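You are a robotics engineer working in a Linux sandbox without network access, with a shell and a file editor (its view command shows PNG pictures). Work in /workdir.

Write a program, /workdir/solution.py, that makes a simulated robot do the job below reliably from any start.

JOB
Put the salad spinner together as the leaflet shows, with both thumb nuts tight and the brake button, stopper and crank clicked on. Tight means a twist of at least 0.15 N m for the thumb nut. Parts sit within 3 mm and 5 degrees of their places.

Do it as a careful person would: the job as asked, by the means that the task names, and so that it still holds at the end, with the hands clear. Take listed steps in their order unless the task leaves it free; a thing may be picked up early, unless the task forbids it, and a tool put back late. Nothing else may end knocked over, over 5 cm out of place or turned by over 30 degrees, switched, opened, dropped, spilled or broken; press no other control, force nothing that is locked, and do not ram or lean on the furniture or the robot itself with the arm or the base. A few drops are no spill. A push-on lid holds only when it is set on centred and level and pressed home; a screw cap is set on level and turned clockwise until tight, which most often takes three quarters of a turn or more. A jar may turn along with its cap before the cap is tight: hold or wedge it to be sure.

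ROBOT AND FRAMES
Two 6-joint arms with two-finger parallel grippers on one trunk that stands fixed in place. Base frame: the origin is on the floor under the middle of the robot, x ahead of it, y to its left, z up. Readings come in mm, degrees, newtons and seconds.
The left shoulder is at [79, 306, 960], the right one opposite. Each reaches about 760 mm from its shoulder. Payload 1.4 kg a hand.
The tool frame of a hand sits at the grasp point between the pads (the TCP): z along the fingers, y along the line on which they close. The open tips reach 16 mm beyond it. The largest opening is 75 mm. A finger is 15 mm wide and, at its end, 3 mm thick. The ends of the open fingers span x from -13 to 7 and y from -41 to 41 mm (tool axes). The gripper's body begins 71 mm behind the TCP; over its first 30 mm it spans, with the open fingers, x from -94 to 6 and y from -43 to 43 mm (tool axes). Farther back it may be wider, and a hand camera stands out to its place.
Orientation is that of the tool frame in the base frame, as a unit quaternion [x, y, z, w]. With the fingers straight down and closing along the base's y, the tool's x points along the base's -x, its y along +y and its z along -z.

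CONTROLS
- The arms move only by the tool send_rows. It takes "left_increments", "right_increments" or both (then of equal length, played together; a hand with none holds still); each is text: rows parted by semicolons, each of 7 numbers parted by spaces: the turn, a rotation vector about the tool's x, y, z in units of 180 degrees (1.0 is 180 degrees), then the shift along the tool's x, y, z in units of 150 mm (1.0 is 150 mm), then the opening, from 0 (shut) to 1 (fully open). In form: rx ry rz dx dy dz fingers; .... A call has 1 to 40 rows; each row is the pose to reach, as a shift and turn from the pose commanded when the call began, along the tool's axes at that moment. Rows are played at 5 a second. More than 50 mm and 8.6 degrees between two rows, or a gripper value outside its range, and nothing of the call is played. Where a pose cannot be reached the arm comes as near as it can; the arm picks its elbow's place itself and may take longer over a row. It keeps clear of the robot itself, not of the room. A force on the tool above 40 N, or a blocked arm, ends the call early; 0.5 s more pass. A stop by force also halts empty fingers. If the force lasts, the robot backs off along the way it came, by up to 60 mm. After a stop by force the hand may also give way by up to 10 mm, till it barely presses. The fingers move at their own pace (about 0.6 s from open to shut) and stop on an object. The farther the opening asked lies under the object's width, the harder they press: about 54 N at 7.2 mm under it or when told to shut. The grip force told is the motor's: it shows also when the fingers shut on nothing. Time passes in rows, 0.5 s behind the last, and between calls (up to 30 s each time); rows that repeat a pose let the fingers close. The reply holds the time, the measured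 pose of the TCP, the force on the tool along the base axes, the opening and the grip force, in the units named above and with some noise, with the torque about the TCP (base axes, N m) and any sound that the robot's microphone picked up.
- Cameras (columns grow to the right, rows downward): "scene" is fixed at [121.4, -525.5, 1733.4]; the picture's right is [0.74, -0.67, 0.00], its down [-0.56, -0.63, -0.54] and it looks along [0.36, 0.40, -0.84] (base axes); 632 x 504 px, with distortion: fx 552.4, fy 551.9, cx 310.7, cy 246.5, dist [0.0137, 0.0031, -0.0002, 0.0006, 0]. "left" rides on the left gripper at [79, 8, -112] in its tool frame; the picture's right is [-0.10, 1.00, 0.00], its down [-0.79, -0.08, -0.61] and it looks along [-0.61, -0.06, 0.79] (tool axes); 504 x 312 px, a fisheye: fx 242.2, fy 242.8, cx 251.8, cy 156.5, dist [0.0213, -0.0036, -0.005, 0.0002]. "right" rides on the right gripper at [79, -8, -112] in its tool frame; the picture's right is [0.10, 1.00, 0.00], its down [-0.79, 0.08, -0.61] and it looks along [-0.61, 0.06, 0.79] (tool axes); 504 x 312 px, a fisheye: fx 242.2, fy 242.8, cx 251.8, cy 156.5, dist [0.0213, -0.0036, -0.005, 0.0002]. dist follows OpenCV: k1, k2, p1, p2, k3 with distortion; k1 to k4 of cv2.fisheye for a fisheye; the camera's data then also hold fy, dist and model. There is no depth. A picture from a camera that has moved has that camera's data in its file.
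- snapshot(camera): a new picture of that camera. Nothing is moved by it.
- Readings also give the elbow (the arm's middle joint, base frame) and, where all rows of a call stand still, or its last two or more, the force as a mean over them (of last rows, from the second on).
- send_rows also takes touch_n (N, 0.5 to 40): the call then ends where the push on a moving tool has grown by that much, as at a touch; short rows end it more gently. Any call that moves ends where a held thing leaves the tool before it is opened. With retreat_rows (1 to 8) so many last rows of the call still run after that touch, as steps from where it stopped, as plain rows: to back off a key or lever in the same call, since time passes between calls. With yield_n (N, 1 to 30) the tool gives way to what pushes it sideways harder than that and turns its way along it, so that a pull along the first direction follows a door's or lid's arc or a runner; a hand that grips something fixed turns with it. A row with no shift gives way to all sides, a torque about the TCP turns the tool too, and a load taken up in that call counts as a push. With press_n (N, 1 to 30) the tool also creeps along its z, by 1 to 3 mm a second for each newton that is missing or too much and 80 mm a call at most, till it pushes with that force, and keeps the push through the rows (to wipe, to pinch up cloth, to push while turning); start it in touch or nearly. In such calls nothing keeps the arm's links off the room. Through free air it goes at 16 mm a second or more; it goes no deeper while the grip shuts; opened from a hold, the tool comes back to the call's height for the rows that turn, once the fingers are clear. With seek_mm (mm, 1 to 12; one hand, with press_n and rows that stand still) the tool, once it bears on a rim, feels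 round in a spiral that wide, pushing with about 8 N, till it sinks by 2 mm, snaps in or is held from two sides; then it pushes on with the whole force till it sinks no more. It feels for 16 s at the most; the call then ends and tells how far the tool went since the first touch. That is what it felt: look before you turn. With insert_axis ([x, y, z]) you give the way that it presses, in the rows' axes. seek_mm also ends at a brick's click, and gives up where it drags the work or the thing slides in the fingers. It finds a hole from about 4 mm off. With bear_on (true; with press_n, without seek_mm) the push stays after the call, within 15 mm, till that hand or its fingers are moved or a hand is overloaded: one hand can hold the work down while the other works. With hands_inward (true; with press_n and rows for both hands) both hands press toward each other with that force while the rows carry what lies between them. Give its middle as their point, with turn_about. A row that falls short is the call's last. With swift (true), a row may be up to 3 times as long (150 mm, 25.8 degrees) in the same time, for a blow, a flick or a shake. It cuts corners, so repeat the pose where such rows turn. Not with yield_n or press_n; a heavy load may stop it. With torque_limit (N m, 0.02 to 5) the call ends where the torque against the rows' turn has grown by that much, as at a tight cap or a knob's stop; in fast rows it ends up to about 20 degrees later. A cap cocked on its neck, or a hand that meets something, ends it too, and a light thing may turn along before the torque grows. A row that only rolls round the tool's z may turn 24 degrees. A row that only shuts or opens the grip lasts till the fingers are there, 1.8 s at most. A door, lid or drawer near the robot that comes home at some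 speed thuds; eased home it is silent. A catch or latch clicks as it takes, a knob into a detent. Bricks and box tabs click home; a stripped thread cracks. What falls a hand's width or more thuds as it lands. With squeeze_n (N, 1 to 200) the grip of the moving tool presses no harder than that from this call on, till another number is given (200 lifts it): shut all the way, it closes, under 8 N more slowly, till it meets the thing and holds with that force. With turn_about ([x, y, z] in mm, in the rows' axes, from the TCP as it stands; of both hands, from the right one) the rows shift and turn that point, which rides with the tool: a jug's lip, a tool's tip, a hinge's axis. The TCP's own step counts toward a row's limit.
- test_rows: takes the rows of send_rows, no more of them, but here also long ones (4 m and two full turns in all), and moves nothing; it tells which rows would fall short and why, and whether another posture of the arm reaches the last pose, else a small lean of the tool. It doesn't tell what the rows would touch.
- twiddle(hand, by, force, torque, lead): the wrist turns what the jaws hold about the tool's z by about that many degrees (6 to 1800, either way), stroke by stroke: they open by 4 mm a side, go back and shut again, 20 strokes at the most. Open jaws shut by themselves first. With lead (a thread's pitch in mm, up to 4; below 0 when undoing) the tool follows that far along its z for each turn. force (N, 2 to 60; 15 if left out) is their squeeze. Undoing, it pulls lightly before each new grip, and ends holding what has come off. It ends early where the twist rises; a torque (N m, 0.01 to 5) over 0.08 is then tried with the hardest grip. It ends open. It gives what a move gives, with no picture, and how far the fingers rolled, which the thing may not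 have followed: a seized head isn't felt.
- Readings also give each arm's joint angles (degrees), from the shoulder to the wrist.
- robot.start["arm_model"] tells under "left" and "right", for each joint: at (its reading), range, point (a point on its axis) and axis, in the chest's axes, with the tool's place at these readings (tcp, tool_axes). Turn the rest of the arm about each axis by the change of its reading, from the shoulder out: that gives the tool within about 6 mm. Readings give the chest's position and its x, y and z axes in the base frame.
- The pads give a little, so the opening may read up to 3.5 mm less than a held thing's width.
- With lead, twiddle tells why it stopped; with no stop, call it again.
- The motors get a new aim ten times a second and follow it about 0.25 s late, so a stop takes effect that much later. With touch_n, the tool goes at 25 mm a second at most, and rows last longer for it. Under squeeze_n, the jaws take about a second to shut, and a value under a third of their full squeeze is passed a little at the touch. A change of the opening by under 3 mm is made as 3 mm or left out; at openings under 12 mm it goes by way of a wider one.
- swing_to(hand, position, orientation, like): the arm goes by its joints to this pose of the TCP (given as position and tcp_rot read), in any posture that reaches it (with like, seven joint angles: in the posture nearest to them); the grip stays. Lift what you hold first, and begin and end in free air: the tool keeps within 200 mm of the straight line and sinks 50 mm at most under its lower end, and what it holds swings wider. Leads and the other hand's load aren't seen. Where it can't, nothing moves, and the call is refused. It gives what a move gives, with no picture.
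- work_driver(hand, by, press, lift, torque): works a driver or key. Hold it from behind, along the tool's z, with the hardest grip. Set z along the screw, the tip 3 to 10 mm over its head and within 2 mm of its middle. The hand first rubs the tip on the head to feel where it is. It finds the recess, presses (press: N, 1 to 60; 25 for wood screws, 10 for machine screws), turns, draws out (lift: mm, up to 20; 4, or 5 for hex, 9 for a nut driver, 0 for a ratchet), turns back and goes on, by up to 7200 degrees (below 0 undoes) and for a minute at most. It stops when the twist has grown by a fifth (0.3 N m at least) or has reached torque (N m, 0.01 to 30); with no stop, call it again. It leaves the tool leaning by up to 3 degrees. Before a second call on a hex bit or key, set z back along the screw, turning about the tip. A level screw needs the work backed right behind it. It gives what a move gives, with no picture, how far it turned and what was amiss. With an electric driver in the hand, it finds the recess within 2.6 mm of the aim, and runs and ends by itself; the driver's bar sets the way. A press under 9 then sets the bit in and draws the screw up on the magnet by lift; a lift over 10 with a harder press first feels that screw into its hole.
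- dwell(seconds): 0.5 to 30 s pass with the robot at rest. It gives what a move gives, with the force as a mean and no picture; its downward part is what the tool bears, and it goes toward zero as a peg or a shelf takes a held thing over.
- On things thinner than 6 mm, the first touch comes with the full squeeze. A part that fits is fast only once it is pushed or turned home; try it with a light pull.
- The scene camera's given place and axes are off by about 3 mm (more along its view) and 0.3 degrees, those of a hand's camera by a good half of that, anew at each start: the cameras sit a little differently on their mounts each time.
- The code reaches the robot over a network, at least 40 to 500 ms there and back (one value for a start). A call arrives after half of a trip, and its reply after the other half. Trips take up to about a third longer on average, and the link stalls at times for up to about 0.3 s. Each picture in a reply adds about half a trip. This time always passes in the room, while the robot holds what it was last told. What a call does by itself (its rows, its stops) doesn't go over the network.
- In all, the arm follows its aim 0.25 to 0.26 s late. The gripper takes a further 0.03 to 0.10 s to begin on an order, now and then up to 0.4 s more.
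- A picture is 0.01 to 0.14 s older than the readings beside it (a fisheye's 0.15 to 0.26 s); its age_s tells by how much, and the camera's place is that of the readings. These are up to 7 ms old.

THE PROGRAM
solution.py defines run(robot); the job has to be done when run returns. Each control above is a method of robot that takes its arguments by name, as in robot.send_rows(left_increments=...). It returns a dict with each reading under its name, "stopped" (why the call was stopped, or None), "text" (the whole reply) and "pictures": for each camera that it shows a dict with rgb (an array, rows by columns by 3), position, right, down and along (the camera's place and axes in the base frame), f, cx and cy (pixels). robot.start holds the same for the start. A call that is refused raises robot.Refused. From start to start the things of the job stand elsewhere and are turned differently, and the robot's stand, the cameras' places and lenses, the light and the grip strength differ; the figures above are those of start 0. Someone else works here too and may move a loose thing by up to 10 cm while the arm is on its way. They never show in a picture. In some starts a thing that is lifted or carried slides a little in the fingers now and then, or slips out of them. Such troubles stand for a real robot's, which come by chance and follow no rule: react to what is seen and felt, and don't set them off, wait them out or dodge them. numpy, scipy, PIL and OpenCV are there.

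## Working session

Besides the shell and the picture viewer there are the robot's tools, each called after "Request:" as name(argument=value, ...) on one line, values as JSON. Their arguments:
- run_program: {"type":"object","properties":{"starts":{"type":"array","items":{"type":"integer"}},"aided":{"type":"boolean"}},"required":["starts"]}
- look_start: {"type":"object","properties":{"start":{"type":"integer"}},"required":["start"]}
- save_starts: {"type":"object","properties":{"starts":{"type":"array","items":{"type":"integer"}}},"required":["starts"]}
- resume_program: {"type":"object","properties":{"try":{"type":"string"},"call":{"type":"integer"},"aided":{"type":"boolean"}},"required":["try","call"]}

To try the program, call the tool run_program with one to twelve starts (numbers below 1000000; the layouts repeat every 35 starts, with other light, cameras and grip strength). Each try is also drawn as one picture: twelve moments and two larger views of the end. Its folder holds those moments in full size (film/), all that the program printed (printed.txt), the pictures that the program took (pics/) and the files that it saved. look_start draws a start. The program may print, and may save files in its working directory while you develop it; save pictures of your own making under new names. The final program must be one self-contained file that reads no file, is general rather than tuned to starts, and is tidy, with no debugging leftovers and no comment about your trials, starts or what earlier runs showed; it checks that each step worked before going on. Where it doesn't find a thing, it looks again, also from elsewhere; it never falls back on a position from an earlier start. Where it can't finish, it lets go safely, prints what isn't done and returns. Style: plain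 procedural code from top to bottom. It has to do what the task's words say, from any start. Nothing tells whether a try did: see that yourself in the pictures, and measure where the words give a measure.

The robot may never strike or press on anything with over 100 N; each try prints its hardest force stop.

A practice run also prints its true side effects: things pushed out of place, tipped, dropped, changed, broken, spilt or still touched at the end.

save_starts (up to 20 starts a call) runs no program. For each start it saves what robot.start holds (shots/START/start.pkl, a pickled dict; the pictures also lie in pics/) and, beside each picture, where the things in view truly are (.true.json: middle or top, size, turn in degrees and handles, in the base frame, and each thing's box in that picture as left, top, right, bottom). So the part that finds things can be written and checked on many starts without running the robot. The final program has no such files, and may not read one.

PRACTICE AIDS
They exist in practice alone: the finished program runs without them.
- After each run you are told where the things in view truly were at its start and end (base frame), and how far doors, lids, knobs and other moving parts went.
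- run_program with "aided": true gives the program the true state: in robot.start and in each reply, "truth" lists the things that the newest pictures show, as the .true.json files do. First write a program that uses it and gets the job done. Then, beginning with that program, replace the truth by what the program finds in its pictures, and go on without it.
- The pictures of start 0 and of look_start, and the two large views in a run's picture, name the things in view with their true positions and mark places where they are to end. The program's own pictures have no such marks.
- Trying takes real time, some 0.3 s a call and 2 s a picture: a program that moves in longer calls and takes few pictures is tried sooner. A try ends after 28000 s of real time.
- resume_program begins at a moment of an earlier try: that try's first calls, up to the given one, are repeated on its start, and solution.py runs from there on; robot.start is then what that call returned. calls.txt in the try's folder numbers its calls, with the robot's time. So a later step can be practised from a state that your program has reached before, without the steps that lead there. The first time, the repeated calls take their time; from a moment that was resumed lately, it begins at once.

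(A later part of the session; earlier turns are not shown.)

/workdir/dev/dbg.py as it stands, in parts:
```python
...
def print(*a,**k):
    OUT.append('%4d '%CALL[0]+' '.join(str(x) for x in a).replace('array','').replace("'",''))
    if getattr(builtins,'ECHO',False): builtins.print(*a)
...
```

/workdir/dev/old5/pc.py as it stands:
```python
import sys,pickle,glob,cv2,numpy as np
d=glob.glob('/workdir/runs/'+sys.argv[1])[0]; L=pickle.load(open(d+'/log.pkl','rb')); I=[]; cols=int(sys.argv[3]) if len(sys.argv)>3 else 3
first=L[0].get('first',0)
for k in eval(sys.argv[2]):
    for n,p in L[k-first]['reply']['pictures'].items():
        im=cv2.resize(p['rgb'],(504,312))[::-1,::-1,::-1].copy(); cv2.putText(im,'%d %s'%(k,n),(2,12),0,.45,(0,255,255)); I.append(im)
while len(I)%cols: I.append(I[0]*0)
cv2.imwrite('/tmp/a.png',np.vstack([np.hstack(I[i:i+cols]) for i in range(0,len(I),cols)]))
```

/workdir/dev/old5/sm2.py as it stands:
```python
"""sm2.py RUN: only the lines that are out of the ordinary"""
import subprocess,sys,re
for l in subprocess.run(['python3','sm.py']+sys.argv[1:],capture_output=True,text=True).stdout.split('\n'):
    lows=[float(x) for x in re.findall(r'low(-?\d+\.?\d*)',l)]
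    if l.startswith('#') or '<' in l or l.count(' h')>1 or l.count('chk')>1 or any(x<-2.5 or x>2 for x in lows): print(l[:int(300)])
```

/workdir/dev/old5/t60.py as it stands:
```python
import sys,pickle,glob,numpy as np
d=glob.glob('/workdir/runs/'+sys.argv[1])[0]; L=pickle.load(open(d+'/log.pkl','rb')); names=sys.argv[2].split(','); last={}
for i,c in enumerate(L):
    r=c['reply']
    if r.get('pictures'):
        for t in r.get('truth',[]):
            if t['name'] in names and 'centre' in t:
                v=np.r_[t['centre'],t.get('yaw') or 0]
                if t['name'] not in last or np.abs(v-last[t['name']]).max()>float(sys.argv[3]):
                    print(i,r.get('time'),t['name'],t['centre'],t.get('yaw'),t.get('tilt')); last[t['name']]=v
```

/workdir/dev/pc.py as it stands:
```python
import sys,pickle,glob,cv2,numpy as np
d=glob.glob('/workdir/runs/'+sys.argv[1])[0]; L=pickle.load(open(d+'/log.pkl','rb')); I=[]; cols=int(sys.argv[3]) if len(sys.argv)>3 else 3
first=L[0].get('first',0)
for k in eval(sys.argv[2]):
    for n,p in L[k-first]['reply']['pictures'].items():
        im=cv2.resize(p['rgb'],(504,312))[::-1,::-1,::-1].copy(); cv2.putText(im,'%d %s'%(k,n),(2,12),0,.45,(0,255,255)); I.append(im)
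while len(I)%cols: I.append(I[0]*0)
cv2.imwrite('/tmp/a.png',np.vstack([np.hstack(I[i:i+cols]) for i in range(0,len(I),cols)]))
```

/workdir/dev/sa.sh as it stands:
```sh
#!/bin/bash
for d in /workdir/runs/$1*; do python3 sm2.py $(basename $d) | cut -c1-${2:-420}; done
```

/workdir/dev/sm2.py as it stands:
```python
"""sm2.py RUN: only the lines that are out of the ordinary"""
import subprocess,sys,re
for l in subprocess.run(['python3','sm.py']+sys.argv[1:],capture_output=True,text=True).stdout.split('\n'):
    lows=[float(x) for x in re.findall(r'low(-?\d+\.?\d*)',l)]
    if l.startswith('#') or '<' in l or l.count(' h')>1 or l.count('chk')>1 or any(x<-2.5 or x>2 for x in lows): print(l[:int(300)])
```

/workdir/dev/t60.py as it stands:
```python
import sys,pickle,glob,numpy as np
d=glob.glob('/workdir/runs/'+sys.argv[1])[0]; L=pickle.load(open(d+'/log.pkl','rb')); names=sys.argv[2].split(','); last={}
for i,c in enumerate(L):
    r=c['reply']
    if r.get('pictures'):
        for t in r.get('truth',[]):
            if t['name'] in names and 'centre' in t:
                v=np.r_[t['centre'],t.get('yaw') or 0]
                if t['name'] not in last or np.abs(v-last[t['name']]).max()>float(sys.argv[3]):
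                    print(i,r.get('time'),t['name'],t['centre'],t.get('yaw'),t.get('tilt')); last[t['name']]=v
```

```bash
cd /workdir/dev; ./sa.sh 041; python3 t66.py 041 | grep -v "\[\]"; grep -E "trouble|plan cover|insert cover|sites|  to " ../runs/041_start120/out.txt | cut -c1-160 | head -40
```

```text
##### 041_start108
button     806 r c0.5 t8 low-0.3 q0.88 rel(0.3 0.3 0.8) h11.6 h1.9
##### 041_start110
spring     803 r c0.3 t8 low-0.7 q0.62 rel(-0.1 0.7 -0.1) h14.6 h0.5 chk q0.85 0.6,0.1,0. R[0.5 0.1 -3.0 y148 t0]
##### 041_start117
basket     116 l c1.1 t8 low-3.6 q0.63 rel(0.9 1.2 0.0) h0.2 chk q0.81 -0.8,-1.2,-0. R[-0.1 -0.6 1.0 y-118 t0]
cover      317 l c2.1 t8 low-0.2 q0.89 rel(-0.8 1.2 1.5) h16.2 h0.0 chk q0.75 -1.6,0.6,1.5 R[-0.8 0.1 -1.0 y0 t0]
crank      919 r c2.4 t24 low-2.6 q0.64 rel(1.1 0.1 -1.4) h-0.6
##### 041_start120
... l c2.3 t0 low-1.1 <271   !! stopped in row 6 (left hand): the held thing left the tool; t> <271 trouble: the left arm was stopped: stopped in row 6 (left hand): t> l c2.0 t0 <289 trouble: the cover isnt where it was> l c2.0 t0 <306 trouble: the cover isnt where it was> <352 trouble: the cover wa
##### 041_start121
drive gear 271 l c1.2 t16 low-1. q0.56 rel(1.6 -1.3 0.6) h8.9 h-0.9 chk q0.69 0.,-0.1,-0. R[-0.6 -0.1 -1.0 y-120 t0]
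spring     795 r c2.3 t24 low-0.7 q0.71 rel(1.0 -0.7 -0.5) h15.2 h-0.4 chk q0.55 -1.6,-0.7,-0. R[-0.1 -0.2 -3.0 y-170 t0]
##### 041_start122
##### 041_start125
##### 041_start126
basket     115 l c1.0 t16 low-2.6 q0.74 rel(-1.0 0.6 -0.1) h0.3 chk q0.72 -0.7,1.3,0.4 R[-0.2 -0.2 1.0 y61 t0]
##### 041_start128
cover      291 l c2.5 t0 low-2.9 q0.81 rel(-0.1 0.7 1.8) h1.4 chk q0.90 -0.1,-1.3,0.9 R[-1.0 1.2 -1.0 y0 t0]
stopper    830 r c1.0 t16 low-0.2 q0.68 rel(-1.4 -1.2 1.9) h6.8 h1.3
##### 041_start129
##### 041_start130
bowl       84 r c4.2 t19 low-3.9
lid        167 r c3.1 t24 low5.6 q0.76 rel(0.8 -2.8 0.1) h0.8 chk q0.78 1.1,-3.6,0. R[-1.1 -1.0 1.2 y1 t0]
spring     804 r c0.8 t8 low-0.9 q0.53 rel(-2.1 -2.3 5.6) h19.9 h-1.9 chk q0.81 -0.,0.2,-0. R[0.2 0.0 -3.0 y-22 t0]
button     855 r c0.8 t8 low-1.5 q0.67 rel(-1.3 -0.6 1.8) h11.4 h1.2
##### 041_start131
spring     808 r c7.5 t8 low-0.6 q0.45 rel(4.0 -2.7 -1.9) h12.0 h14.8 h16.9 h0.5 chk q0.86 -0.3,-1.2,-0. R[0.6 -0.3 -3.0 y-146 t0]
button     1072 r c0.0 t0 low-0.9 q0.51 rel(1.1 -0.7 0.1) h9.0 h7.2 h7.5 h8.0 h7.3 h7.5 h7.6 h7.1 h7.7 h7.1 h7.6 h7.3 <1011 trouble: the button wont go into its place> r c0.1 t0 low-1.5 q0.51 rel(0.8 0.0 0.1) h7.3 h-1.4
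041_start130 ['spinner bowl 18..20 by [64.  9.] near 125']
  50 sites 360 now 48 best 13 [464.  -7.] 90
  50   to [390.   0.] 45
  74 sites 240 now 13 best 12 [389.   4.] 45
 258 plan cover left cost 2.3 grip [50.  0.  5.] q [-22.  61. -29. -33.   1. -65.] [-31.  45. -20. -26.   1.  78.] tilt 0
 271 trouble: the left arm was stopped: stopped in row 6 (left hand): the held thing left the tool; the commanded pose is now the measured one
 285 plan cover left cost 2.0 grip [20.  0.  5.] q [-19.  59. -28. -32.   1. -50.] [-46.  41. -15. -28.   1. -87.] tilt 0
 289 trouble: the cover isnt where it was
 302 plan cover left cost 2.0 grip [20.  0.  5.] q [-19.  59. -28. -32.   1. -50.] [-46.  41. -15. -28.   1. -87.] tilt 0
 306 trouble: the cover isnt where it was
 352 trouble: the cover wasnt found
 396 trouble: the cover wasnt found
 444 trouble: the cover wasnt found
 490 trouble: the cover wasnt found
 536 trouble: the cover wasnt found
```

```bash
cd /workdir/dev; awk '$1>=256 && $1<=310' ../runs/041_start120/out.txt | cut -c1-150; python3 t60.py 041_start120 "gear cover" 2.5; python3 pc.py 041_start120 "[262,268,270,278,280,285]" 3; python3 - <<'E'
import pickle
L=pickle.load(open('/workdir/runs/041_start120/log.pkl','rb'))
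print(L[271]['reply']['text'][:700]); print(L[270]['reply'].get('left_position'),L[269]['reply'].get('left_position'))
print([t for t in L[285]['reply']['truth'] if t['name']=='gear cover'])
E
```

```text
 256   base lid (q0.95, ([-0.8, -1.3,  0.6, -0.7,  0.5, -0.5]), E[-1.6 0.4 1.8 y0 t0])
 256   check drive gear left q0.59 [ 0.4  0.9 -0.   0.   0.  -0. ] R[-0.3 0.8 -1.0 y-178 t0]
 256 == drive gear call 256 t 618.0
 258   look cover left (q0.95, ([-1.1, -1.5,  0.4, -0.2,  0.2, -0.1]), E[-2.6 -0.6 0.4 y0 t0])
 258 plan cover left cost 2.3 grip [50.  0.  5.] q [-22.  61. -29. -33.   1. -65.] [-31.  45. -20. -26.   1.  78.] tilt 0
 260   pick look cover q0.90 [ 1.   0.   0.1 -0.2  0.6  0.1] E[-1.6 -0.6 0.5 y0 t0]
 262   pick look cover q0.86 [ 0.7  0.9  0.3 -0.2  0.4  0.1] E[-0.9 0.3 0.8 y1 t0]
 263     off [ 2.15 -0.04] [-6.4  0.3  0.2 -0.2]
 264     off [-0.2  0.3] [-7.   0.4  0.7  0. ]
 267   lowered 3 [-0.1 -0.5 -1.1  0.   0.1 -0.1] [-2.8, 1.1, -0.2]
 270   held cover q0.83 [-0.3 -0.9 -0.5  0.   0.5  0.2] gap 55.4 E[-0.6 1.8 1.8 y1 t2]
 271   !! stopped in row 6 (left hand): the held thing left the tool; the commanded pose is now the measured one None
 271 trouble: the left arm was stopped: stopped in row 6 (left hand): the held thing left the tool; the commanded pose is now the measured one
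 277   look lid left (q0.89, ([ 0.3,  1.3,  1.7, -0.7,  0.2,  0.4]), E[-1.3 1.7 2.7 y1 t0])
 279   look cover left None
 281   look cover left None
 283   look cover left (q0.61, ([  23. ,  -42.9,   11.3,   -0.7,    0.7, -168.5]), E[0.3 1.1 12.1 y0 t180])
 285   look cover left (q0.68, ([-0.2, -0.4,  0.5,  0. ,  0.5, -0.3]), E[0.1 0.7 12.6 y0 t180])
 285 plan cover left cost 2.0 grip [20.  0.  5.] q [-19.  59. -28. -32.   1. -50.] [-46.  41. -15. -28.   1. -87.] tilt 0
 287   pick look cover q0.67 [-1.  -1.7 -0.3 -0.4 -0.5  0.8] E[-0.9 -1.0 12.3 y1 t180]
 289 trouble: the cover isnt where it was
 294   look lid left (q0.89, ([ 0.2,  0.1,  0.1, -0.8,  0.4, -0.1]), E[-1.1 1.8 2.8 y1 t0])
 296   look cover left None
 298   look cover left None
 300   look cover left None
 302   look cover left (q0.66, ([ 0.8,  1.5,  1.4,  0.2,  0.6, -0.8]), E[-0.1 0.5 13.7 y0 t180])
 302 plan cover left cost 2.0 grip [20.  0.  5.] q [-19.  59. -28. -32.   1. -50.] [-46.  41. -15. -28.   1. -87.] tilt 0
 304   pick look cover q0.68 [-0.9 -1.7 -1.7 -0.6 -0.5  0.5] E[-1.0 -1.2 12.1 y1 t180]
 306 trouble: the cover isnt where it was
0 0.0 gear cover [520.0, 186.0, 753.0] -89.0 0
270 None gear cover [515.0, 187.0, 788.0] -89.0 2
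277 None gear cover [509.0, 195.0, 753.0] 110.0 180
time: 649.0
left_position: [500.0, 160.5, 928.4]
left_tcp_rot: [0.642, 0.766, 0.019, 0.022]
left_force: [0.0, 0.6, 0.0]
left_ft_torque: [0.02, 0.0, 0.0]
left_finger_gap: 0.0
left_grip_force: 38.9
left_joint angles: [22.7, 49.7, 0.0, 45.4, 81.9, 91.4, -57.3]
left_elbow: [264.1, 214.9, 1131.1]
right_position: [269.5, -372.4, 989.9]
right_tcp_rot: [-0.006, 1.0, 0.002, -0.019]
right_force: [0.2, 0.1, 0.1]
right_ft_torque: [0.02, 0.0, -0.03]
right_finger_gap: 33.1
right_grip_force: 0.1
right_joint angles: [-15.6, 0.1, 0.0, 102.7, 79.4, 90.5, -16.3]
right_elbow: [80.0, -304.9, 1224.1]
left joints allow a turn about the tool's z of: [60.0, -30.0]
chest position: [-0.0, 0.1, 960.0]
chest axes: [[1.0
None [514.7, 161.6, 805.6]
[{'name': 'gear cover', 'centre': [509.0, 195.0, 753.0], 'size': [106.0, 112.0, 18.0], 'yaw': 110.0, 'tilt': 180, 'foot_top_z': [744.0, 762.0]}]
```

View /tmp/a.png

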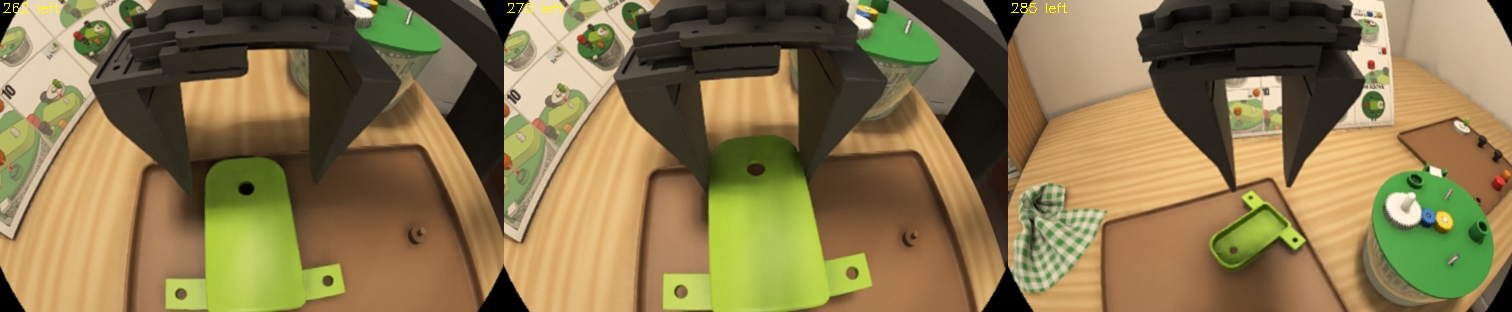

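```bash
cd /workdir/dev; wc -l k.py c.py s.py f.py p.py m.py v.py g.py h.py j1.py j2.py dbg.py top.py r1.py; cat mk.sh fin.sh; cat top.py k.py c.py s.py
```

```text
  133 k.py
   32 c.py
  127 s.py
  119 f.py
   92 p.py
  195 m.py
  208 v.py
   87 g.py
  266 h.py
  198 j1.py
  392 j2.py
   82 dbg.py
    6 top.py
   15 r1.py
 1952 total
#!/bin/bash
# usage: mk.sh files... ; concatenates dev sources into solution.py
cd /workdir/dev; cat k.py c.py s.py f.py p.py m.py v.py g.py h.py j*.py dbg.py "$@" > ../solution.py; python3 -m py_compile ../solution.py
#!/bin/bash
# builds the final, debug-free solution.py
cd /workdir/dev; cat top.py k.py c.py s.py f.py p.py m.py v.py g.py h.py j*.py | grep -v '#D$' > ../solution.py; python3 -m py_compile ../solution.py; wc ../solution.py
"""Puts the salad spinner together.

The hand cameras find the parts by their colours and measure them by fitting solid models to their edges. Sightings
of the large parts calibrate both arms first. Each part is then gripped, measured in the hand, lined up over its
place, worked home and checked; a step that goes wrong is begun afresh.
"""
import math

import cv2
import numpy as np
from scipy import ndimage
from scipy.spatial import ConvexHull
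from scipy.spatial.transform import Rotation

# ---------------------------------------------------------------- poses

DOWN = np.diag([-1.0, 1.0, -1.0])
UP = np.array([0.0, 0.0, 1.0])


def rot(axis, degrees):
    c, s = math.cos(math.radians(degrees)), math.sin(math.radians(degrees))
    if axis == "x":
        return np.array([[1, 0, 0], [0, c, -s], [0, s, c]])
    if axis == "y":
        return np.array([[c, 0, s], [0, 1, 0], [-s, 0, c]])
    return np.array([[c, -s, 0], [s, c, 0], [0, 0, 1]])


def pose(point=(0, 0, 0), axes=None):
    T = np.eye(4)
    T[:3, 3] = point
    if axes is not None:
        T[:3, :3] = axes
    return T


def inverse(T):
    return pose(-T[:3, :3].T @ T[:3, 3], T[:3, :3].T)


def apply(T, points):
    return np.asarray(points, float) @ T[:3, :3].T + T[:3, 3]


def turn_matrix(vector):
    return cv2.Rodrigues(np.radians(np.asarray(vector, float)))[0]


def turn_vector(axes):
    return Rotation.from_matrix(axes).as_rotvec(degrees=True)


def shifted(T, shift):
    return pose(shift) @ T


def nudged(T, step):
    """T shifted by step[:3] and turned about its own origin by step[3:], in its parent's axes."""
    return pose(T[:3, 3] + step[:3], turn_matrix(step[3:]) @ T[:3, :3])


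def difference(A, B):
    """The step that nudges B to A."""
    return np.r_[A[:3, 3] - B[:3, 3], turn_vector(A[:3, :3] @ B[:3, :3].T)]


def wrap(degrees):
    return (degrees + 180.0) % 360.0 - 180.0


def bearing(vector):
    return math.degrees(math.atan2(vector[1], vector[0]))


def apart(A, B):
    """The level distance between two poses."""
    return math.hypot(*(A - B)[:2, 3])


def hand_axes(heading, tilt, lean=0.0):
    """Fingers down, pointing by tilt toward heading and by lean to the left of it, with the camera behind them."""
    return rot("z", heading) @ rot("x", lean) @ rot("y", -tilt) @ DOWN


# ---------------------------------------------------------------- arm geometry

ARM_BASE = {"left": np.array([60.0, 300.0, 960.0]), "right": np.array([60.0, -300.0, 960.0])}
LINKS = np.array([[0, 0, 0], [20, 0, 0], [0, 0, 264], [245, 0, 60], [0, 0, -74], [0, 0, 0]], float)
JOINT_AXES = "zyyyxz"
TCP_IN_WRIST = pose([-44.0, 0.0, -166.3], DOWN)
JOINT_LOW = np.array([-148.0, -88.0, -88.0, -178.0, -88.0, -118.0])
JOINT_HIGH = np.array([148.0, 118.0, 85.0, -2.0, 88.0, 118.0])


def joints_of(reply, hand):
    """The six joint readings, counted about the base's axes from the arm's square posture."""
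    a = reply[hand + "_joint angles"]
    side = 1.0 if hand == "right" else -1.0
    return np.array([side * a[0], a[1], a[3] - 90.0, a[4] - 90.0, side * (90.0 - a[5]), -side * a[6]])


def chain(hand, q):
    """The TCP's pose, and a point on each joint's axis with that axis."""
    point, axes, points, spins = ARM_BASE[hand], np.eye(3), [], []
    for link, name, angle in zip(LINKS, JOINT_AXES, q):
        point = point + axes @ link
        points.append(point)
        spins.append(axes[:, "xyz".index(name)])
        axes = axes @ rot(name, angle)
    return pose(point, axes) @ TCP_IN_WRIST, np.array(points), np.array(spins)


def forward(hand, q):
    return chain(hand, q)[0]


def jacobian(hand, q):
    """Shift (mm) and turn (degrees) of the TCP for one degree of each joint."""
    T, points, spins = chain(hand, q)
    return np.vstack([np.radians(np.cross(spins, T[:3, 3] - points)).T, spins.T])


def solve_joints(hand, T):
    """The elbow-up joint angles for a pose of the TCP, or for an array of poses; NaN beyond the arm's length."""
    wrist = T @ inverse(TCP_IN_WRIST)
    x, y, z = np.moveaxis(wrist[..., :3, 3] - ARM_BASE[hand], -1, 0)
    swing = np.arctan2(y, x)
    c, s = np.cos(swing)[..., None], np.sin(swing)[..., None]
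    ahead, across = c * wrist[..., 0, :3] + s * wrist[..., 1, :3], c * wrist[..., 1, :3] - s * wrist[..., 0, :3]
    pitch = np.arctan2(ahead[..., 2], wrist[..., 2, 2])
    side, roll = -np.arcsin(np.clip(across[..., 2], -1, 1)), np.arctan2(across[..., 0], across[..., 1])
    out, up = np.hypot(x, y) - 20.0 + 74.0 * np.sin(pitch), z + 74.0 * np.cos(pitch)
    upper, fore = 264.0, math.hypot(245.0, 60.0)
    cosine = (out ** 2 + up ** 2 - upper ** 2 - fore ** 2) / (2 * upper * fore)
    bend = np.arccos(np.where(np.abs(cosine) < 1, cosine, np.nan))
    shoulder = np.arctan2(out, up) - np.arctan2(fore * np.sin(bend), upper + fore * np.cos(bend))
    elbow = bend - math.atan2(245.0, 60.0)
    return np.degrees(np.stack([swing, shoulder, elbow, pitch - shoulder - elbow, side, roll], -1))


# ---------------------------------------------------------------- cameras

def camera_pose(picture):
    axes = np.column_stack([picture["right"], picture["down"], picture["along"]]).astype(float)
    u, _, vt = np.linalg.svd(axes)
    return pose(picture["position"], u @ vt)


def lens_curve(picture, angle):
    k, a2 = picture["dist"], angle * angle
    return angle * (1 + a2 * (k[0] + a2 * (k[1] + a2 * (k[2] + a2 * k[3]))))


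def project(picture, points):
    """Pixels of points given in a hand camera's axes."""
    points = np.asarray(points, float)
    side = np.maximum(np.hypot(points[..., 0], points[..., 1]), 1e-9)
    scale = lens_curve(picture, np.minimum(np.arctan2(side, points[..., 2]), 1.5)) / side
    return np.stack([picture["cx"] + picture["f"] * scale * points[..., 0],
                     picture["cy"] + picture["fy"] * scale * points[..., 1]], -1)


def sight_lines(picture, pixels):
    """Unit directions of pixels, in a hand camera's axes."""
    pixels = np.asarray(pixels, float)
    x, y = (pixels[..., 0] - picture["cx"]) / picture["f"], (pixels[..., 1] - picture["cy"]) / picture["fy"]
    radius = np.maximum(np.hypot(x, y), 1e-9)
    table = np.linspace(0, 1.5, 300)
    angle = np.interp(radius, lens_curve(picture, table), table)
    return np.stack([np.sin(angle) * x / radius, np.sin(angle) * y / radius, np.cos(angle)], -1)


# ---------------------------------------------------------------- solid models

def circle(radius, x=0.0, y=0.0):
    angles = np.linspace(0, 2 * math.pi, 24 if radius < 8 else 36 if radius < 30 else 96, endpoint=False)
    return np.column_stack([x + radius * np.cos(angles), y + radius * np.sin(angles)])


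def rounded_box(x0, x1, y0, y1, near=0.0, far=None):
    """A rectangle's outline, with the corners at x0 rounded by near and those at x1 by far."""
    far = near if far is None else far
    points = []
    for k, (x, y, radius) in enumerate([(x1, y1, far), (x0, y1, near), (x0, y0, near), (x1, y0, far)]):
        middle = np.array([x - radius * (1 if k in (0, 3) else -1), y - radius * (1 if k < 2 else -1)])
        for angle in np.radians(90 * k + np.linspace(0, 90, 7 if radius else 1)):
            points.append(middle + radius * np.array([math.cos(angle), math.sin(angle)]))
    return np.array(points)


def solid(colour, outline, bottom, top, upper_outline=None, edges="so"):
    """An upright convex solid.

    Edges to fit: s its silhouette, t that without its foot, o the rim of its top, m a mere mark at its top;
    k if they are key to the thing's turn.
    """
    upper_outline = outline if upper_outline is None else upper_outline
    n = len(outline)
    low, high = np.c_[outline, np.full(n, bottom)], np.c_[upper_outline, np.full(n, top)]
    normals = np.vstack([np.cross(np.roll(low, -1, 0) - low, high - low), UP, -UP])
    normals /= np.linalg.norm(normals, axis=1, keepdims=True)
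    offsets = np.r_[np.sum(normals[:n] * low, 1), top, -bottom]
    index = np.arange(n)
    starts, ends = np.vstack([high, low, low]), np.vstack([np.roll(high, -1, 0), np.roll(low, -1, 0), high])
    faces = np.vstack([np.c_[index, np.full(n, n)], np.c_[index, np.full(n, n + 1)], np.c_[index, np.roll(index, 1)]])
    counts = np.maximum(1, np.round(np.linalg.norm(ends - starts, axis=1) / 4.0)).astype(int)
    counts[n:2 * n] *= "t" not in edges
    edge = np.repeat(np.arange(3 * n), counts)
    share = np.concatenate([(np.arange(count) + 0.5) / count for count in counts])
    return {"colour": colour, "edges": edges, "normals": normals, "offsets": offsets,
            "corners": np.vstack([low, high]), "middle": high.mean(0) - UP * min(1.0, (top - bottom) / 2),
            "points": starts[edge] + (ends - starts)[edge] * share[:, None], "along": (ends - starts)[edge],
            "faces": faces[edge], "on_rim": edge < n}


def moved(piece, T):
    """A solid taken to the pose T."""
    normals = piece["normals"] @ T[:3, :3].T
    return dict(piece, normals=normals, offsets=piece["offsets"] + normals @ T[:3, 3], along=piece["along"] @ T[:3, :3].T,
                **{key: apply(T, piece[key]) for key in ("corners", "middle", "points")})


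def screen(corners):
    """A convex piece of the gripper, which only hides things."""
    planes = ConvexHull(corners).equations
    return {"colour": "hand", "edges": "", "normals": planes[:, :3], "offsets": -planes[:, 3],
            "corners": np.array(corners, float)}


def finger_solids(side):
    tip = [(x, y, z) for x, y, z in [(7, -1, 18), (7, 3.5, 18), (-4, -1, 18), (-4, 3.5, 18),
                                     (9, -1, -4), (9, 7.5, -4), (-24, -1, -4), (-24, 5, -4)]]
    root = tip[4:] + [(10, 25, -53), (10, 25, -70), (10, -1, -70), (-94, -1, -70), (-94, 12, -70), (-50, -1, -28)]
    return [screen([(x, side * y, z) for x, y, z in piece]) for piece in (tip, root)]


FINGERS = {side: finger_solids(side) for side in (-1, 1)}
PALM = [screen([(x, y, z) for x in (-94, 10) for y in (-62, 62) for z in (-150, -63)])]


def first_hits(scene, lines):
    """For sight lines from the camera: the depth of the first solid met, its colour and its number."""
    depth, number = np.full(len(lines), np.inf), np.full(len(lines), -1)
    colours = []
    for solids, T in scene:
        eye, local = inverse(T)[:3, 3], lines @ T[:3, :3]
        for piece in solids:
            colours.append(piece["colour"])
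            if "m" in piece["edges"]:
                continue
            middle = piece["corners"].mean(0)
            reach = np.sum((piece["corners"] - middle) ** 2, 1).max()
            near = np.flatnonzero(np.sum((middle - eye) ** 2) - (local @ (middle - eye)) ** 2 < reach)
            slope = local[near] @ piece["normals"].T
            slope[slope == 0] = 1e-12
            crossing = (piece["offsets"] - piece["normals"] @ eye) / slope
            enter = np.where(slope < 0, crossing, 0).max(1, initial=0)
            leave = np.where(slope > 0, crossing, np.inf).min(1, initial=np.inf)
            hit = (enter < leave) & (enter < depth[near])
            depth[near[hit]], number[near[hit]] = enter[hit], len(colours) - 1
    return depth, np.array(colours + [""])[number], number


def visible_edges(picture, solids, T, others):
    """Sample points on the edges of a model that the camera sees; T and the others' poses are in its axes."""
    eye = inverse(T)[:3, 3]
    found = {"point": [], "out": [], "crease": [], "colour": [], "source": []}
    for k, piece in enumerate(solids):
        if not piece["edges"]:
            continue
        facing = (piece["normals"] @ eye > piece["offsets"])[piece["faces"]]
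        silhouette = (facing[:, 0] != facing[:, 1]) & bool({"s", "t"} & set(piece["edges"]))
        crease = piece["on_rim"] & facing[:, 1] & (("m" in piece["edges"]) | (facing[:, 0] & ("o" in piece["edges"])))
        chosen = np.flatnonzero(silhouette | crease)
        out = np.cross(piece["points"][chosen] - eye, piece["along"][chosen])
        middle = np.where(crease[chosen, None], piece["points"][piece["on_rim"]].mean(0), piece["middle"])
        out *= np.sign(np.sum(out * (piece["points"][chosen] - middle), 1))[:, None]
        found["point"].append(piece["points"][chosen])
        found["out"].append(out / np.maximum(np.linalg.norm(out, axis=1, keepdims=True), 1e-9))
        found["crease"].append(crease[chosen])
        found["colour"].append(np.full(len(chosen), piece["colour"], dtype="U8"))
        found["source"].append(np.c_[np.full(len(chosen), k), chosen])
    found = {key: np.concatenate(value) for key, value in found.items()}
    seen = apply(T, found["point"])
    distance = np.linalg.norm(seen, axis=1)
    pixel = project(picture, seen)
    normal = project(picture, seen + 0.2 * found["out"] @ T[:3, :3].T) - pixel
    normal /= np.maximum(np.linalg.norm(normal, axis=1, keepdims=True), 1e-9)
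    probes = np.concatenate([pixel + step * normal for step in (-2.0, -0.5, 0.5, 2.5)])
    depth, colour, number = (a.reshape(4, -1) for a in first_hits([(solids, T)] + others, sight_lines(picture, probes)))
    height, width = picture["rgb"].shape[:2]
    good = np.all((pixel > 3) & (pixel < (width - 4, height - 4)), 1) & (seen[:, 2] > 0.46 * distance)
    good &= (depth[2] > distance - 3) & ~np.any((colour == "hand") & (depth < distance + 12), 0)
    good &= found["crease"] | ((colour[1] == found["colour"]) & (colour[2] != found["colour"]) & (colour[3] != found["colour"]))
    good &= ~found["crease"] | ((depth[0] > distance - 6) & (depth[3] > distance - 6))
    found.update(pixel=pixel, normal=normal, behind=colour[3])
    return {key: value[good] for key, value in found.items()}
```

```bash
cd /workdir/dev; cat f.py p.py
```

```text
# ---------------------------------------------------------------- colours and edges

# Each colour is a stretch in the plane of log(red / green) and log(blue / green), from glossy to deep, and so wide.
COLOURS = {
    "green": ((-0.36, -0.34), (-1.3, -1.2), 0.16), "lime": ((-0.16, -0.6), (-0.3, -1.7), 0.13),
    "yellow": ((0.1, -0.72), (0.2, -1.9), 0.11), "orange": ((0.42, -0.76), (0.65, -1.6), 0.14),
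    "red": ((0.75, -0.12), (1.7, -0.5), 0.2), "blue": ((-0.2, 0.25), (-1.0, 0.8), 0.14),
    "white": ((0.0, 0.0), (0.01, -0.04), 0.11), "black": ((0.04, 0.0), (-0.25, -0.25), 0.13),
    "steel": ((0.0, 0.0), (0.01, -0.04), 0.11),
}


def balanced(rgb):
    """The picture with the gripper's grey made neutral and the bright areas brought to one level."""
    image = rgb.astype(np.float32)
    grey = image[272:304, 190:320].mean((0, 1)) + 20.0
    image *= grey.mean() / grey
    return image * (180.0 / max(60.0, float(np.percentile(image[:240, 30:474].max(2), 85))))


def likeness(colour, rgb):
    """From 0 to 1: how much balanced pixels look like the colour."""
    logs = np.log(np.maximum(rgb, 0) + 8.0)
    start, end, width = (np.array(value) for value in COLOURS[colour])
    offset, way = np.stack([logs[..., 0] - logs[..., 1], logs[..., 2] - logs[..., 1]], -1) - start, end - start
    offset -= np.clip(offset @ way / (way @ way), 0, 1)[..., None] * way
    match = np.exp(-np.sum(offset ** 2, -1) / (2 * width ** 2))
    if colour == "white":
        match *= np.clip((rgb.max(-1) - 55.0) / 35.0, 0, 1)
    if colour == "black":
        match = np.maximum(match * np.clip((115.0 - rgb.max(-1)) / 35.0, 0, 1), np.clip((38.0 - rgb.max(-1)) / 12.0, 0, 1))
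    return match


def grey_specks(image):
    """From 0 to 1: how much greyer a small spot is than the coloured ground around it; a dark spot counts for more."""
    logs = np.log(cv2.GaussianBlur(image, (0, 0), 0.6) + 8.0)
    tones = np.dstack([np.linalg.norm(logs[..., ::2] - logs[..., 1:2], axis=2), logs[..., 1] - 2])
    tint, light = (cv2.medianBlur(np.clip(70 * tones[..., k], 0, 255).astype(np.uint8), 41) / 70.0 for k in (0, 1))
    specks = np.clip((tint - tones[..., 0]) / np.maximum(tint, 0.3) * np.clip(2.2 + 12 * (light - tones[..., 1]), 2.2, 6), 0, 1)
    for step, size in ((cv2.MORPH_CLOSE, 7), (cv2.MORPH_OPEN, 5)):
        specks = cv2.morphologyEx(specks, step, cv2.getStructuringElement(cv2.MORPH_ELLIPSE, (size, size)))
    return specks


def sample(image, pixels):
    pixels = pixels.astype(np.float32)
    return cv2.remap(image, pixels[..., 0], pixels[..., 1], cv2.INTER_CUBIC, borderMode=cv2.BORDER_REPLICATE)


def find_edges(image, edges, reach):
    """How far along its normal the picture's edge lies from each model edge point, and a weight for it."""
    steps = np.arange(-reach - 3.0, reach + 3.25, 0.5)
    profile = sample(image, edges["pixel"][:, None] + steps[:, None] * edges["normal"][:, None])
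    slope = np.linalg.norm(profile[:, 7:-5] - profile[:, 5:-7], axis=2)
    before, after = (np.linalg.norm(profile[:, a:len(steps) - 12 + a] - profile[:, a - 2:len(steps) - 14 + a], axis=2) for a in (6, 8))
    steps = steps[6:-6]
    trust = np.ones_like(slope)
    for colour in set(edges["colour"][~edges["crease"]]):
        rows = (edges["colour"] == colour) & ~edges["crease"]
        match = likeness(colour, profile[rows])
        level = profile[rows].max(2)
        darker = np.clip(3.5 - 5 * level[:, 9:-3] / (level[:, 3:-9] + 1), 0, 1) * (colour == "green")
        outside = np.minimum(match[:, 11:-1], match[:, 9:-3]) * (1 - darker)
        trust[rows] = np.clip(np.max([match[:, :-12], match[:, 1:-11], match[:, 3:-9]], 0) - outside, 0, 1)
    trust[edges["crease"]] = np.abs(steps) <= (2.0 if reach <= 3 else -1.0)
    score = np.minimum(slope, 30.0) * trust * (slope >= before) * (slope > after) * (1 - 0.4 * np.abs(steps) / reach)
    rows, best = np.arange(len(score)), score.argmax(1)
    peak, low, high = slope[rows, best], before[rows, best], after[rows, best]
    offset = steps[best] + 0.25 * (high - low) / np.maximum(2 * peak - low - high, 1e-6)
    weight = np.clip((peak - 4.0) / 10.0, 0, 1) * np.clip(2 * trust[rows, best] - 0.4, 0, 1) * (score[rows, best] > 0)
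    return np.where(weight > 0, offset, 0.0), weight


def find_wire(specks, edges, reach):
    """The same for a coil: its whole outline is shifted to where it best encloses a grey speck."""
    steps = np.arange(-reach, reach + 0.1, reach / 8)
    shifts = np.array([(x, y) for x in steps for y in steps])
    inner, outer = (np.mean([sample(specks, shifts[:, None] + edges["pixel"] + step * edges["normal"]) for step in band], 0)
                    for band in ((-0.5, -1.5, -2.5), (1.0, 2.0, 3.0)))
    score = (inner - outer).mean(1)
    share = np.exp((score - score.max()) / 0.02)
    return edges["normal"] @ (share @ shifts / share.sum()), np.clip((inner - outer)[score.argmax()] * 1.5 - 0.2, 0, 1)


def fit(view, solids, place, spread, reaches, others):
    """Fits a model to the picture's edges.

    place(x) gives its pose in the camera's axes, and spread how far each x may lie from zero.
    Returns x, its covariance, from 0 to 1 how much of the model's edges was found, and which of its key edges were.
    """
    picture, spread = view["picture"], np.asarray(spread, float)
    x = np.zeros(len(spread))
    for reach in reaches:
        edges = visible_edges(picture, solids, place(x), others + view["hand"])
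        if len(edges["pixel"]) < 8:
            return x, np.diag(spread ** 2), 0.0, np.zeros(0)
        wire = solids[0]["colour"] == "wire"
        offset, weights = find_wire(colour_map(view, "wire"), edges, reach) if wire else find_edges(view["image"], edges, reach)
        target = edges["pixel"] + offset[:, None] * edges["normal"]

        def misfit(x):
            return np.sum((project(picture, apply(place(x), edges["point"])) - target) * edges["normal"], 1)

        error = misfit(x)
        slopes = np.column_stack([(misfit(x + 0.01 * unit) - error) / 0.01 for unit in np.eye(len(x))])
        step = np.zeros(len(x))
        for scale in (0.6, 0.35, 0.25, 0.25):
            trust = weights / (1 + ((error + slopes @ step) / (scale * reach)) ** 2) ** 2 / (0.3 * reach) ** 2
            information = slopes.T @ (slopes * trust[:, None]) + np.diag(spread ** -2)
            step = -np.linalg.solve(information, slopes.T @ (trust * error) + x / spread ** 2)
        x = x + step
    agree = (np.abs(misfit(x)) < 1.0) & (weights > 0.2)
    share = np.minimum(1.0, 20.0 / np.maximum(np.bincount(edges["source"][:, 0]), 1))[edges["source"][:, 0]]
    view["matches"] = [(edges, target, weights)]  #D
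    key = np.array(["k" in piece["edges"] for piece in solids])[edges["source"][:, 0]]
    return x, np.linalg.inv(information), float(share @ agree / (share.sum() + 2)), agree[key]


# ---------------------------------------------------------------- the parts

TABLE, TRAY, PEG = 740.0, 744.0, 750.0
WELL, PORT, DRIVE, IDLER, STUDS = (-54.0, 0.0), (36.0, -56.1), (54.0, 0.0), (22.0, 0.0), ((-12.0, 46.0), (-12.0, -46.0))


def mark(radius, height, x=0.0, y=0.0):
    return solid("mark", circle(radius, x, y), height - 1, height, edges="m")


def part(solids, colour, seed, area, radius, levels=(TRAY, TABLE), marker=None, bulk=None):
    """A model, sought as a patch of colour of about that area around seed. Marker shows how it is turned.

    It takes up that radius around seed, and its origin lies at one of the levels: on a tray, or on the table.
    """
    bulk = [piece for piece in solids if piece["edges"] != "m"] if bulk is None else bulk
    return {"solids": solids, "colour": colour, "seed": np.array(seed, float), "area": area, "radius": radius,
            "levels": levels, "marker": marker, "bulk": bulk}


FORK = [solid("green", rounded_box(-16.7, 16.7, -98.3, -85.5), 80.8, 90, edges="sk"),
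        solid("green", rounded_box(9.4, 16.5, -98.5, -89.2), 90, 101, rounded_box(13, 16.6, -98.5, -89.2), "sk"),
        solid("green", rounded_box(-16.5, -9.4, -98.5, -89.2), 90, 101, rounded_box(-16.6, -13, -98.5, -89.2), "sk")]
BASKET_WALL = solid("white", circle(58.4), 0, 67, circle(72.4), "s")
PARTS = {
    "bowl": part([solid("green", circle(10.65), 5.8, 10, edges="s"), solid("green", circle(4), 10, 18, edges="s"),
                  mark(56.1, 1.1), mark(64.1, 1.9), mark(85.6, 90.7)] + FORK,
                 "green", (0, 0, 10), 360, 80, (TABLE, TABLE), ("green", [(x, -92, 88) for x in (-13, -5, 5, 13)]),
                 [solid("hand", circle(70), 0, 91, circle(87), "")] + FORK),
    "basket": part([BASKET_WALL], "white", (0, 0, 36), 11000, 65,
                   bulk=[BASKET_WALL, solid("white", circle(11), 60, 95, edges="")]),
    "lid": part([solid("green", circle(87.6), -0.3, 0, edges="s"),
                 solid("white", rounded_box(-9.9, 9.9, -100.1, -83.2), -3.2, 1.1, edges="s"),
                 solid("green", circle(10.8, *WELL), 0, 17.1, edges="o"), mark(6.85, 17.1, *WELL),
                 solid("green", circle(11.35, *PORT), 0, 7.4, edges="o"), mark(8.3, 7.4, *PORT), mark(5, 0)]
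                + [solid("steel", circle(2.7, *stud), 0, 15.2, edges="s") for stud in STUDS]
                + [solid("steel", circle(1.9, *pin), 0, 9.9, edges="s") for pin in (DRIVE, IDLER)],
                "green lime", (0, 0, 0), 17000, 95, (TRAY + 10.4, TABLE + 10.4),
                ("white", [(x, y, 1) for x in (-5, 0, 5) for y in (-96, -90)])),
    "drive gear": part([solid("white", circle(22.2), 0.3, 10, edges="to"), solid("white", circle(4.1), 10, 31.7, edges="s")],
                       "white", (0, 0, 8), 1500, 23, (PEG, TABLE)),
    "idler gear": part([solid("blue", circle(10.05), 0.1, 9.9), mark(2.88, 9.9)], "blue", (0, 0, 5), 340, 12, (PEG, TABLE)),
    "pinion": part([solid("yellow", circle(12.0), 0.3, 10), mark(4.1, 10)], "yellow", (0, 0, 5), 470, 13, (PEG, TABLE)),
    "cover": part([solid("lime", rounded_box(-25.8, 79.8, -27.8, 27.8, 5.8, 17.4), 1, 17.5, edges="s"),
                   solid("lime", rounded_box(-21.9, -2.1, -56, 56), 1, 4.8, edges="s"), mark(4.87, 17.5, *DRIVE)]
                  + [mark(3.3, 4.8, *stud) for stud in STUDS],
                  "lime", (22, 0, 11), 6300, 45,
                  marker=("lime", [(72, 0, 17), (66, 20, 17), (66, -20, 17), (-6, 50, 5), (-18, 50, 5), (-6, -50, 5), (-18, -50, 5)])),
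    "first nut": part([solid("black", circle(12.15), 17.8, 27.7, edges="s"), solid("black", circle(7.15), 1.3, 17.8, edges="s")],
                      "black", (0, 0, 19), 600, 20),
    "spring": part([solid("wire", circle(6.5), 0, 26, edges="s")], "wire", (0, 0, 13), 300, 7),
    "button": part([solid("red", circle(14.05), 0.8, 21.2)], "red", (0, 0, 11), 850, 15),
    "stopper": part([solid("orange", circle(10.7), 8, 19.9, edges="s")], "orange", (0, 0, 14), 440, 12),
    "crank": part([solid("white", circle(26.2), 1.2, 12), solid("lime", circle(6.2, 18, 0), 13.4, 34.9, edges="s")],
                  "white", (0, 0, 8), 1800, 27, marker=("lime", [(18, 0, 18), (18, 0, 25), (18, 0, 32)])),
}
PARTS["lid"]["bulk"][0] = solid("green", circle(87.6), -11, -4, edges="")
PARTS["second nut"] = PARTS["first nut"]
# With the basket in it, the clear bowl is known by the basket's wall.
FILLED_BOWL = {"solids": [solid("white", circle(58.4), 10, 77, circle(72.4), "s"), mark(85.6, 90.7)] + FORK, "colour": "white",
               "seed": np.array([0.0, 0.0, 46.0]), "area": 11000, "bulk": PARTS["bowl"]["bulk"] + [solid("white", circle(11), 70, 105, edges="")]}
LARGE = ("bowl", "basket", "lid", "cover")

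# Where each thing at rest was last seen, by name; the names of those that are put together; and maps of the table.
THINGS, ASSEMBLY, GROUND = {}, ["bowl"], {}
# The solids of the parts that are fast on the lid, in its axes: they help to see how it lies.
JOINED = {}
GRID = np.stack(np.meshgrid(np.arange(150, 850, 5.0), np.arange(-700, 700, 5.0), TABLE + 2, indexing="ij"), -1)[:, :, 0]


def ground_at(kind, point):
    cell = np.clip(np.round((point[:2] - GRID[0, 0, :2]) / 5).astype(int), 0, np.array(GRID.shape[:2]) - 1)
    return GROUND[kind][cell[0], cell[1]]


def upright(T, height=None):
    return pose(T[:3, 3] if height is None else np.r_[T[:2, 3], height], rot("z", bearing(T[:3, 0])))


def note_place(name, T):
    """Records where a thing stands. What is put together with it goes along."""
    T = upright(T)
    if name in THINGS and not PARTS[name]["marker"]:
        T = pose(T[:3, 3], THINGS[name][:3, :3])
    if name == "bowl" and name in THINGS and abs(difference(T, THINGS[name])[5]) < 4:
        T = upright(pose(T[:3, 3], (T + THINGS[name])[:3, :3]))
    if name in ASSEMBLY and name in THINGS:
        change = T @ inverse(THINGS[name])
        THINGS.update({other: change @ THINGS[other] for other in ASSEMBLY})
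    THINGS[name] = T
```

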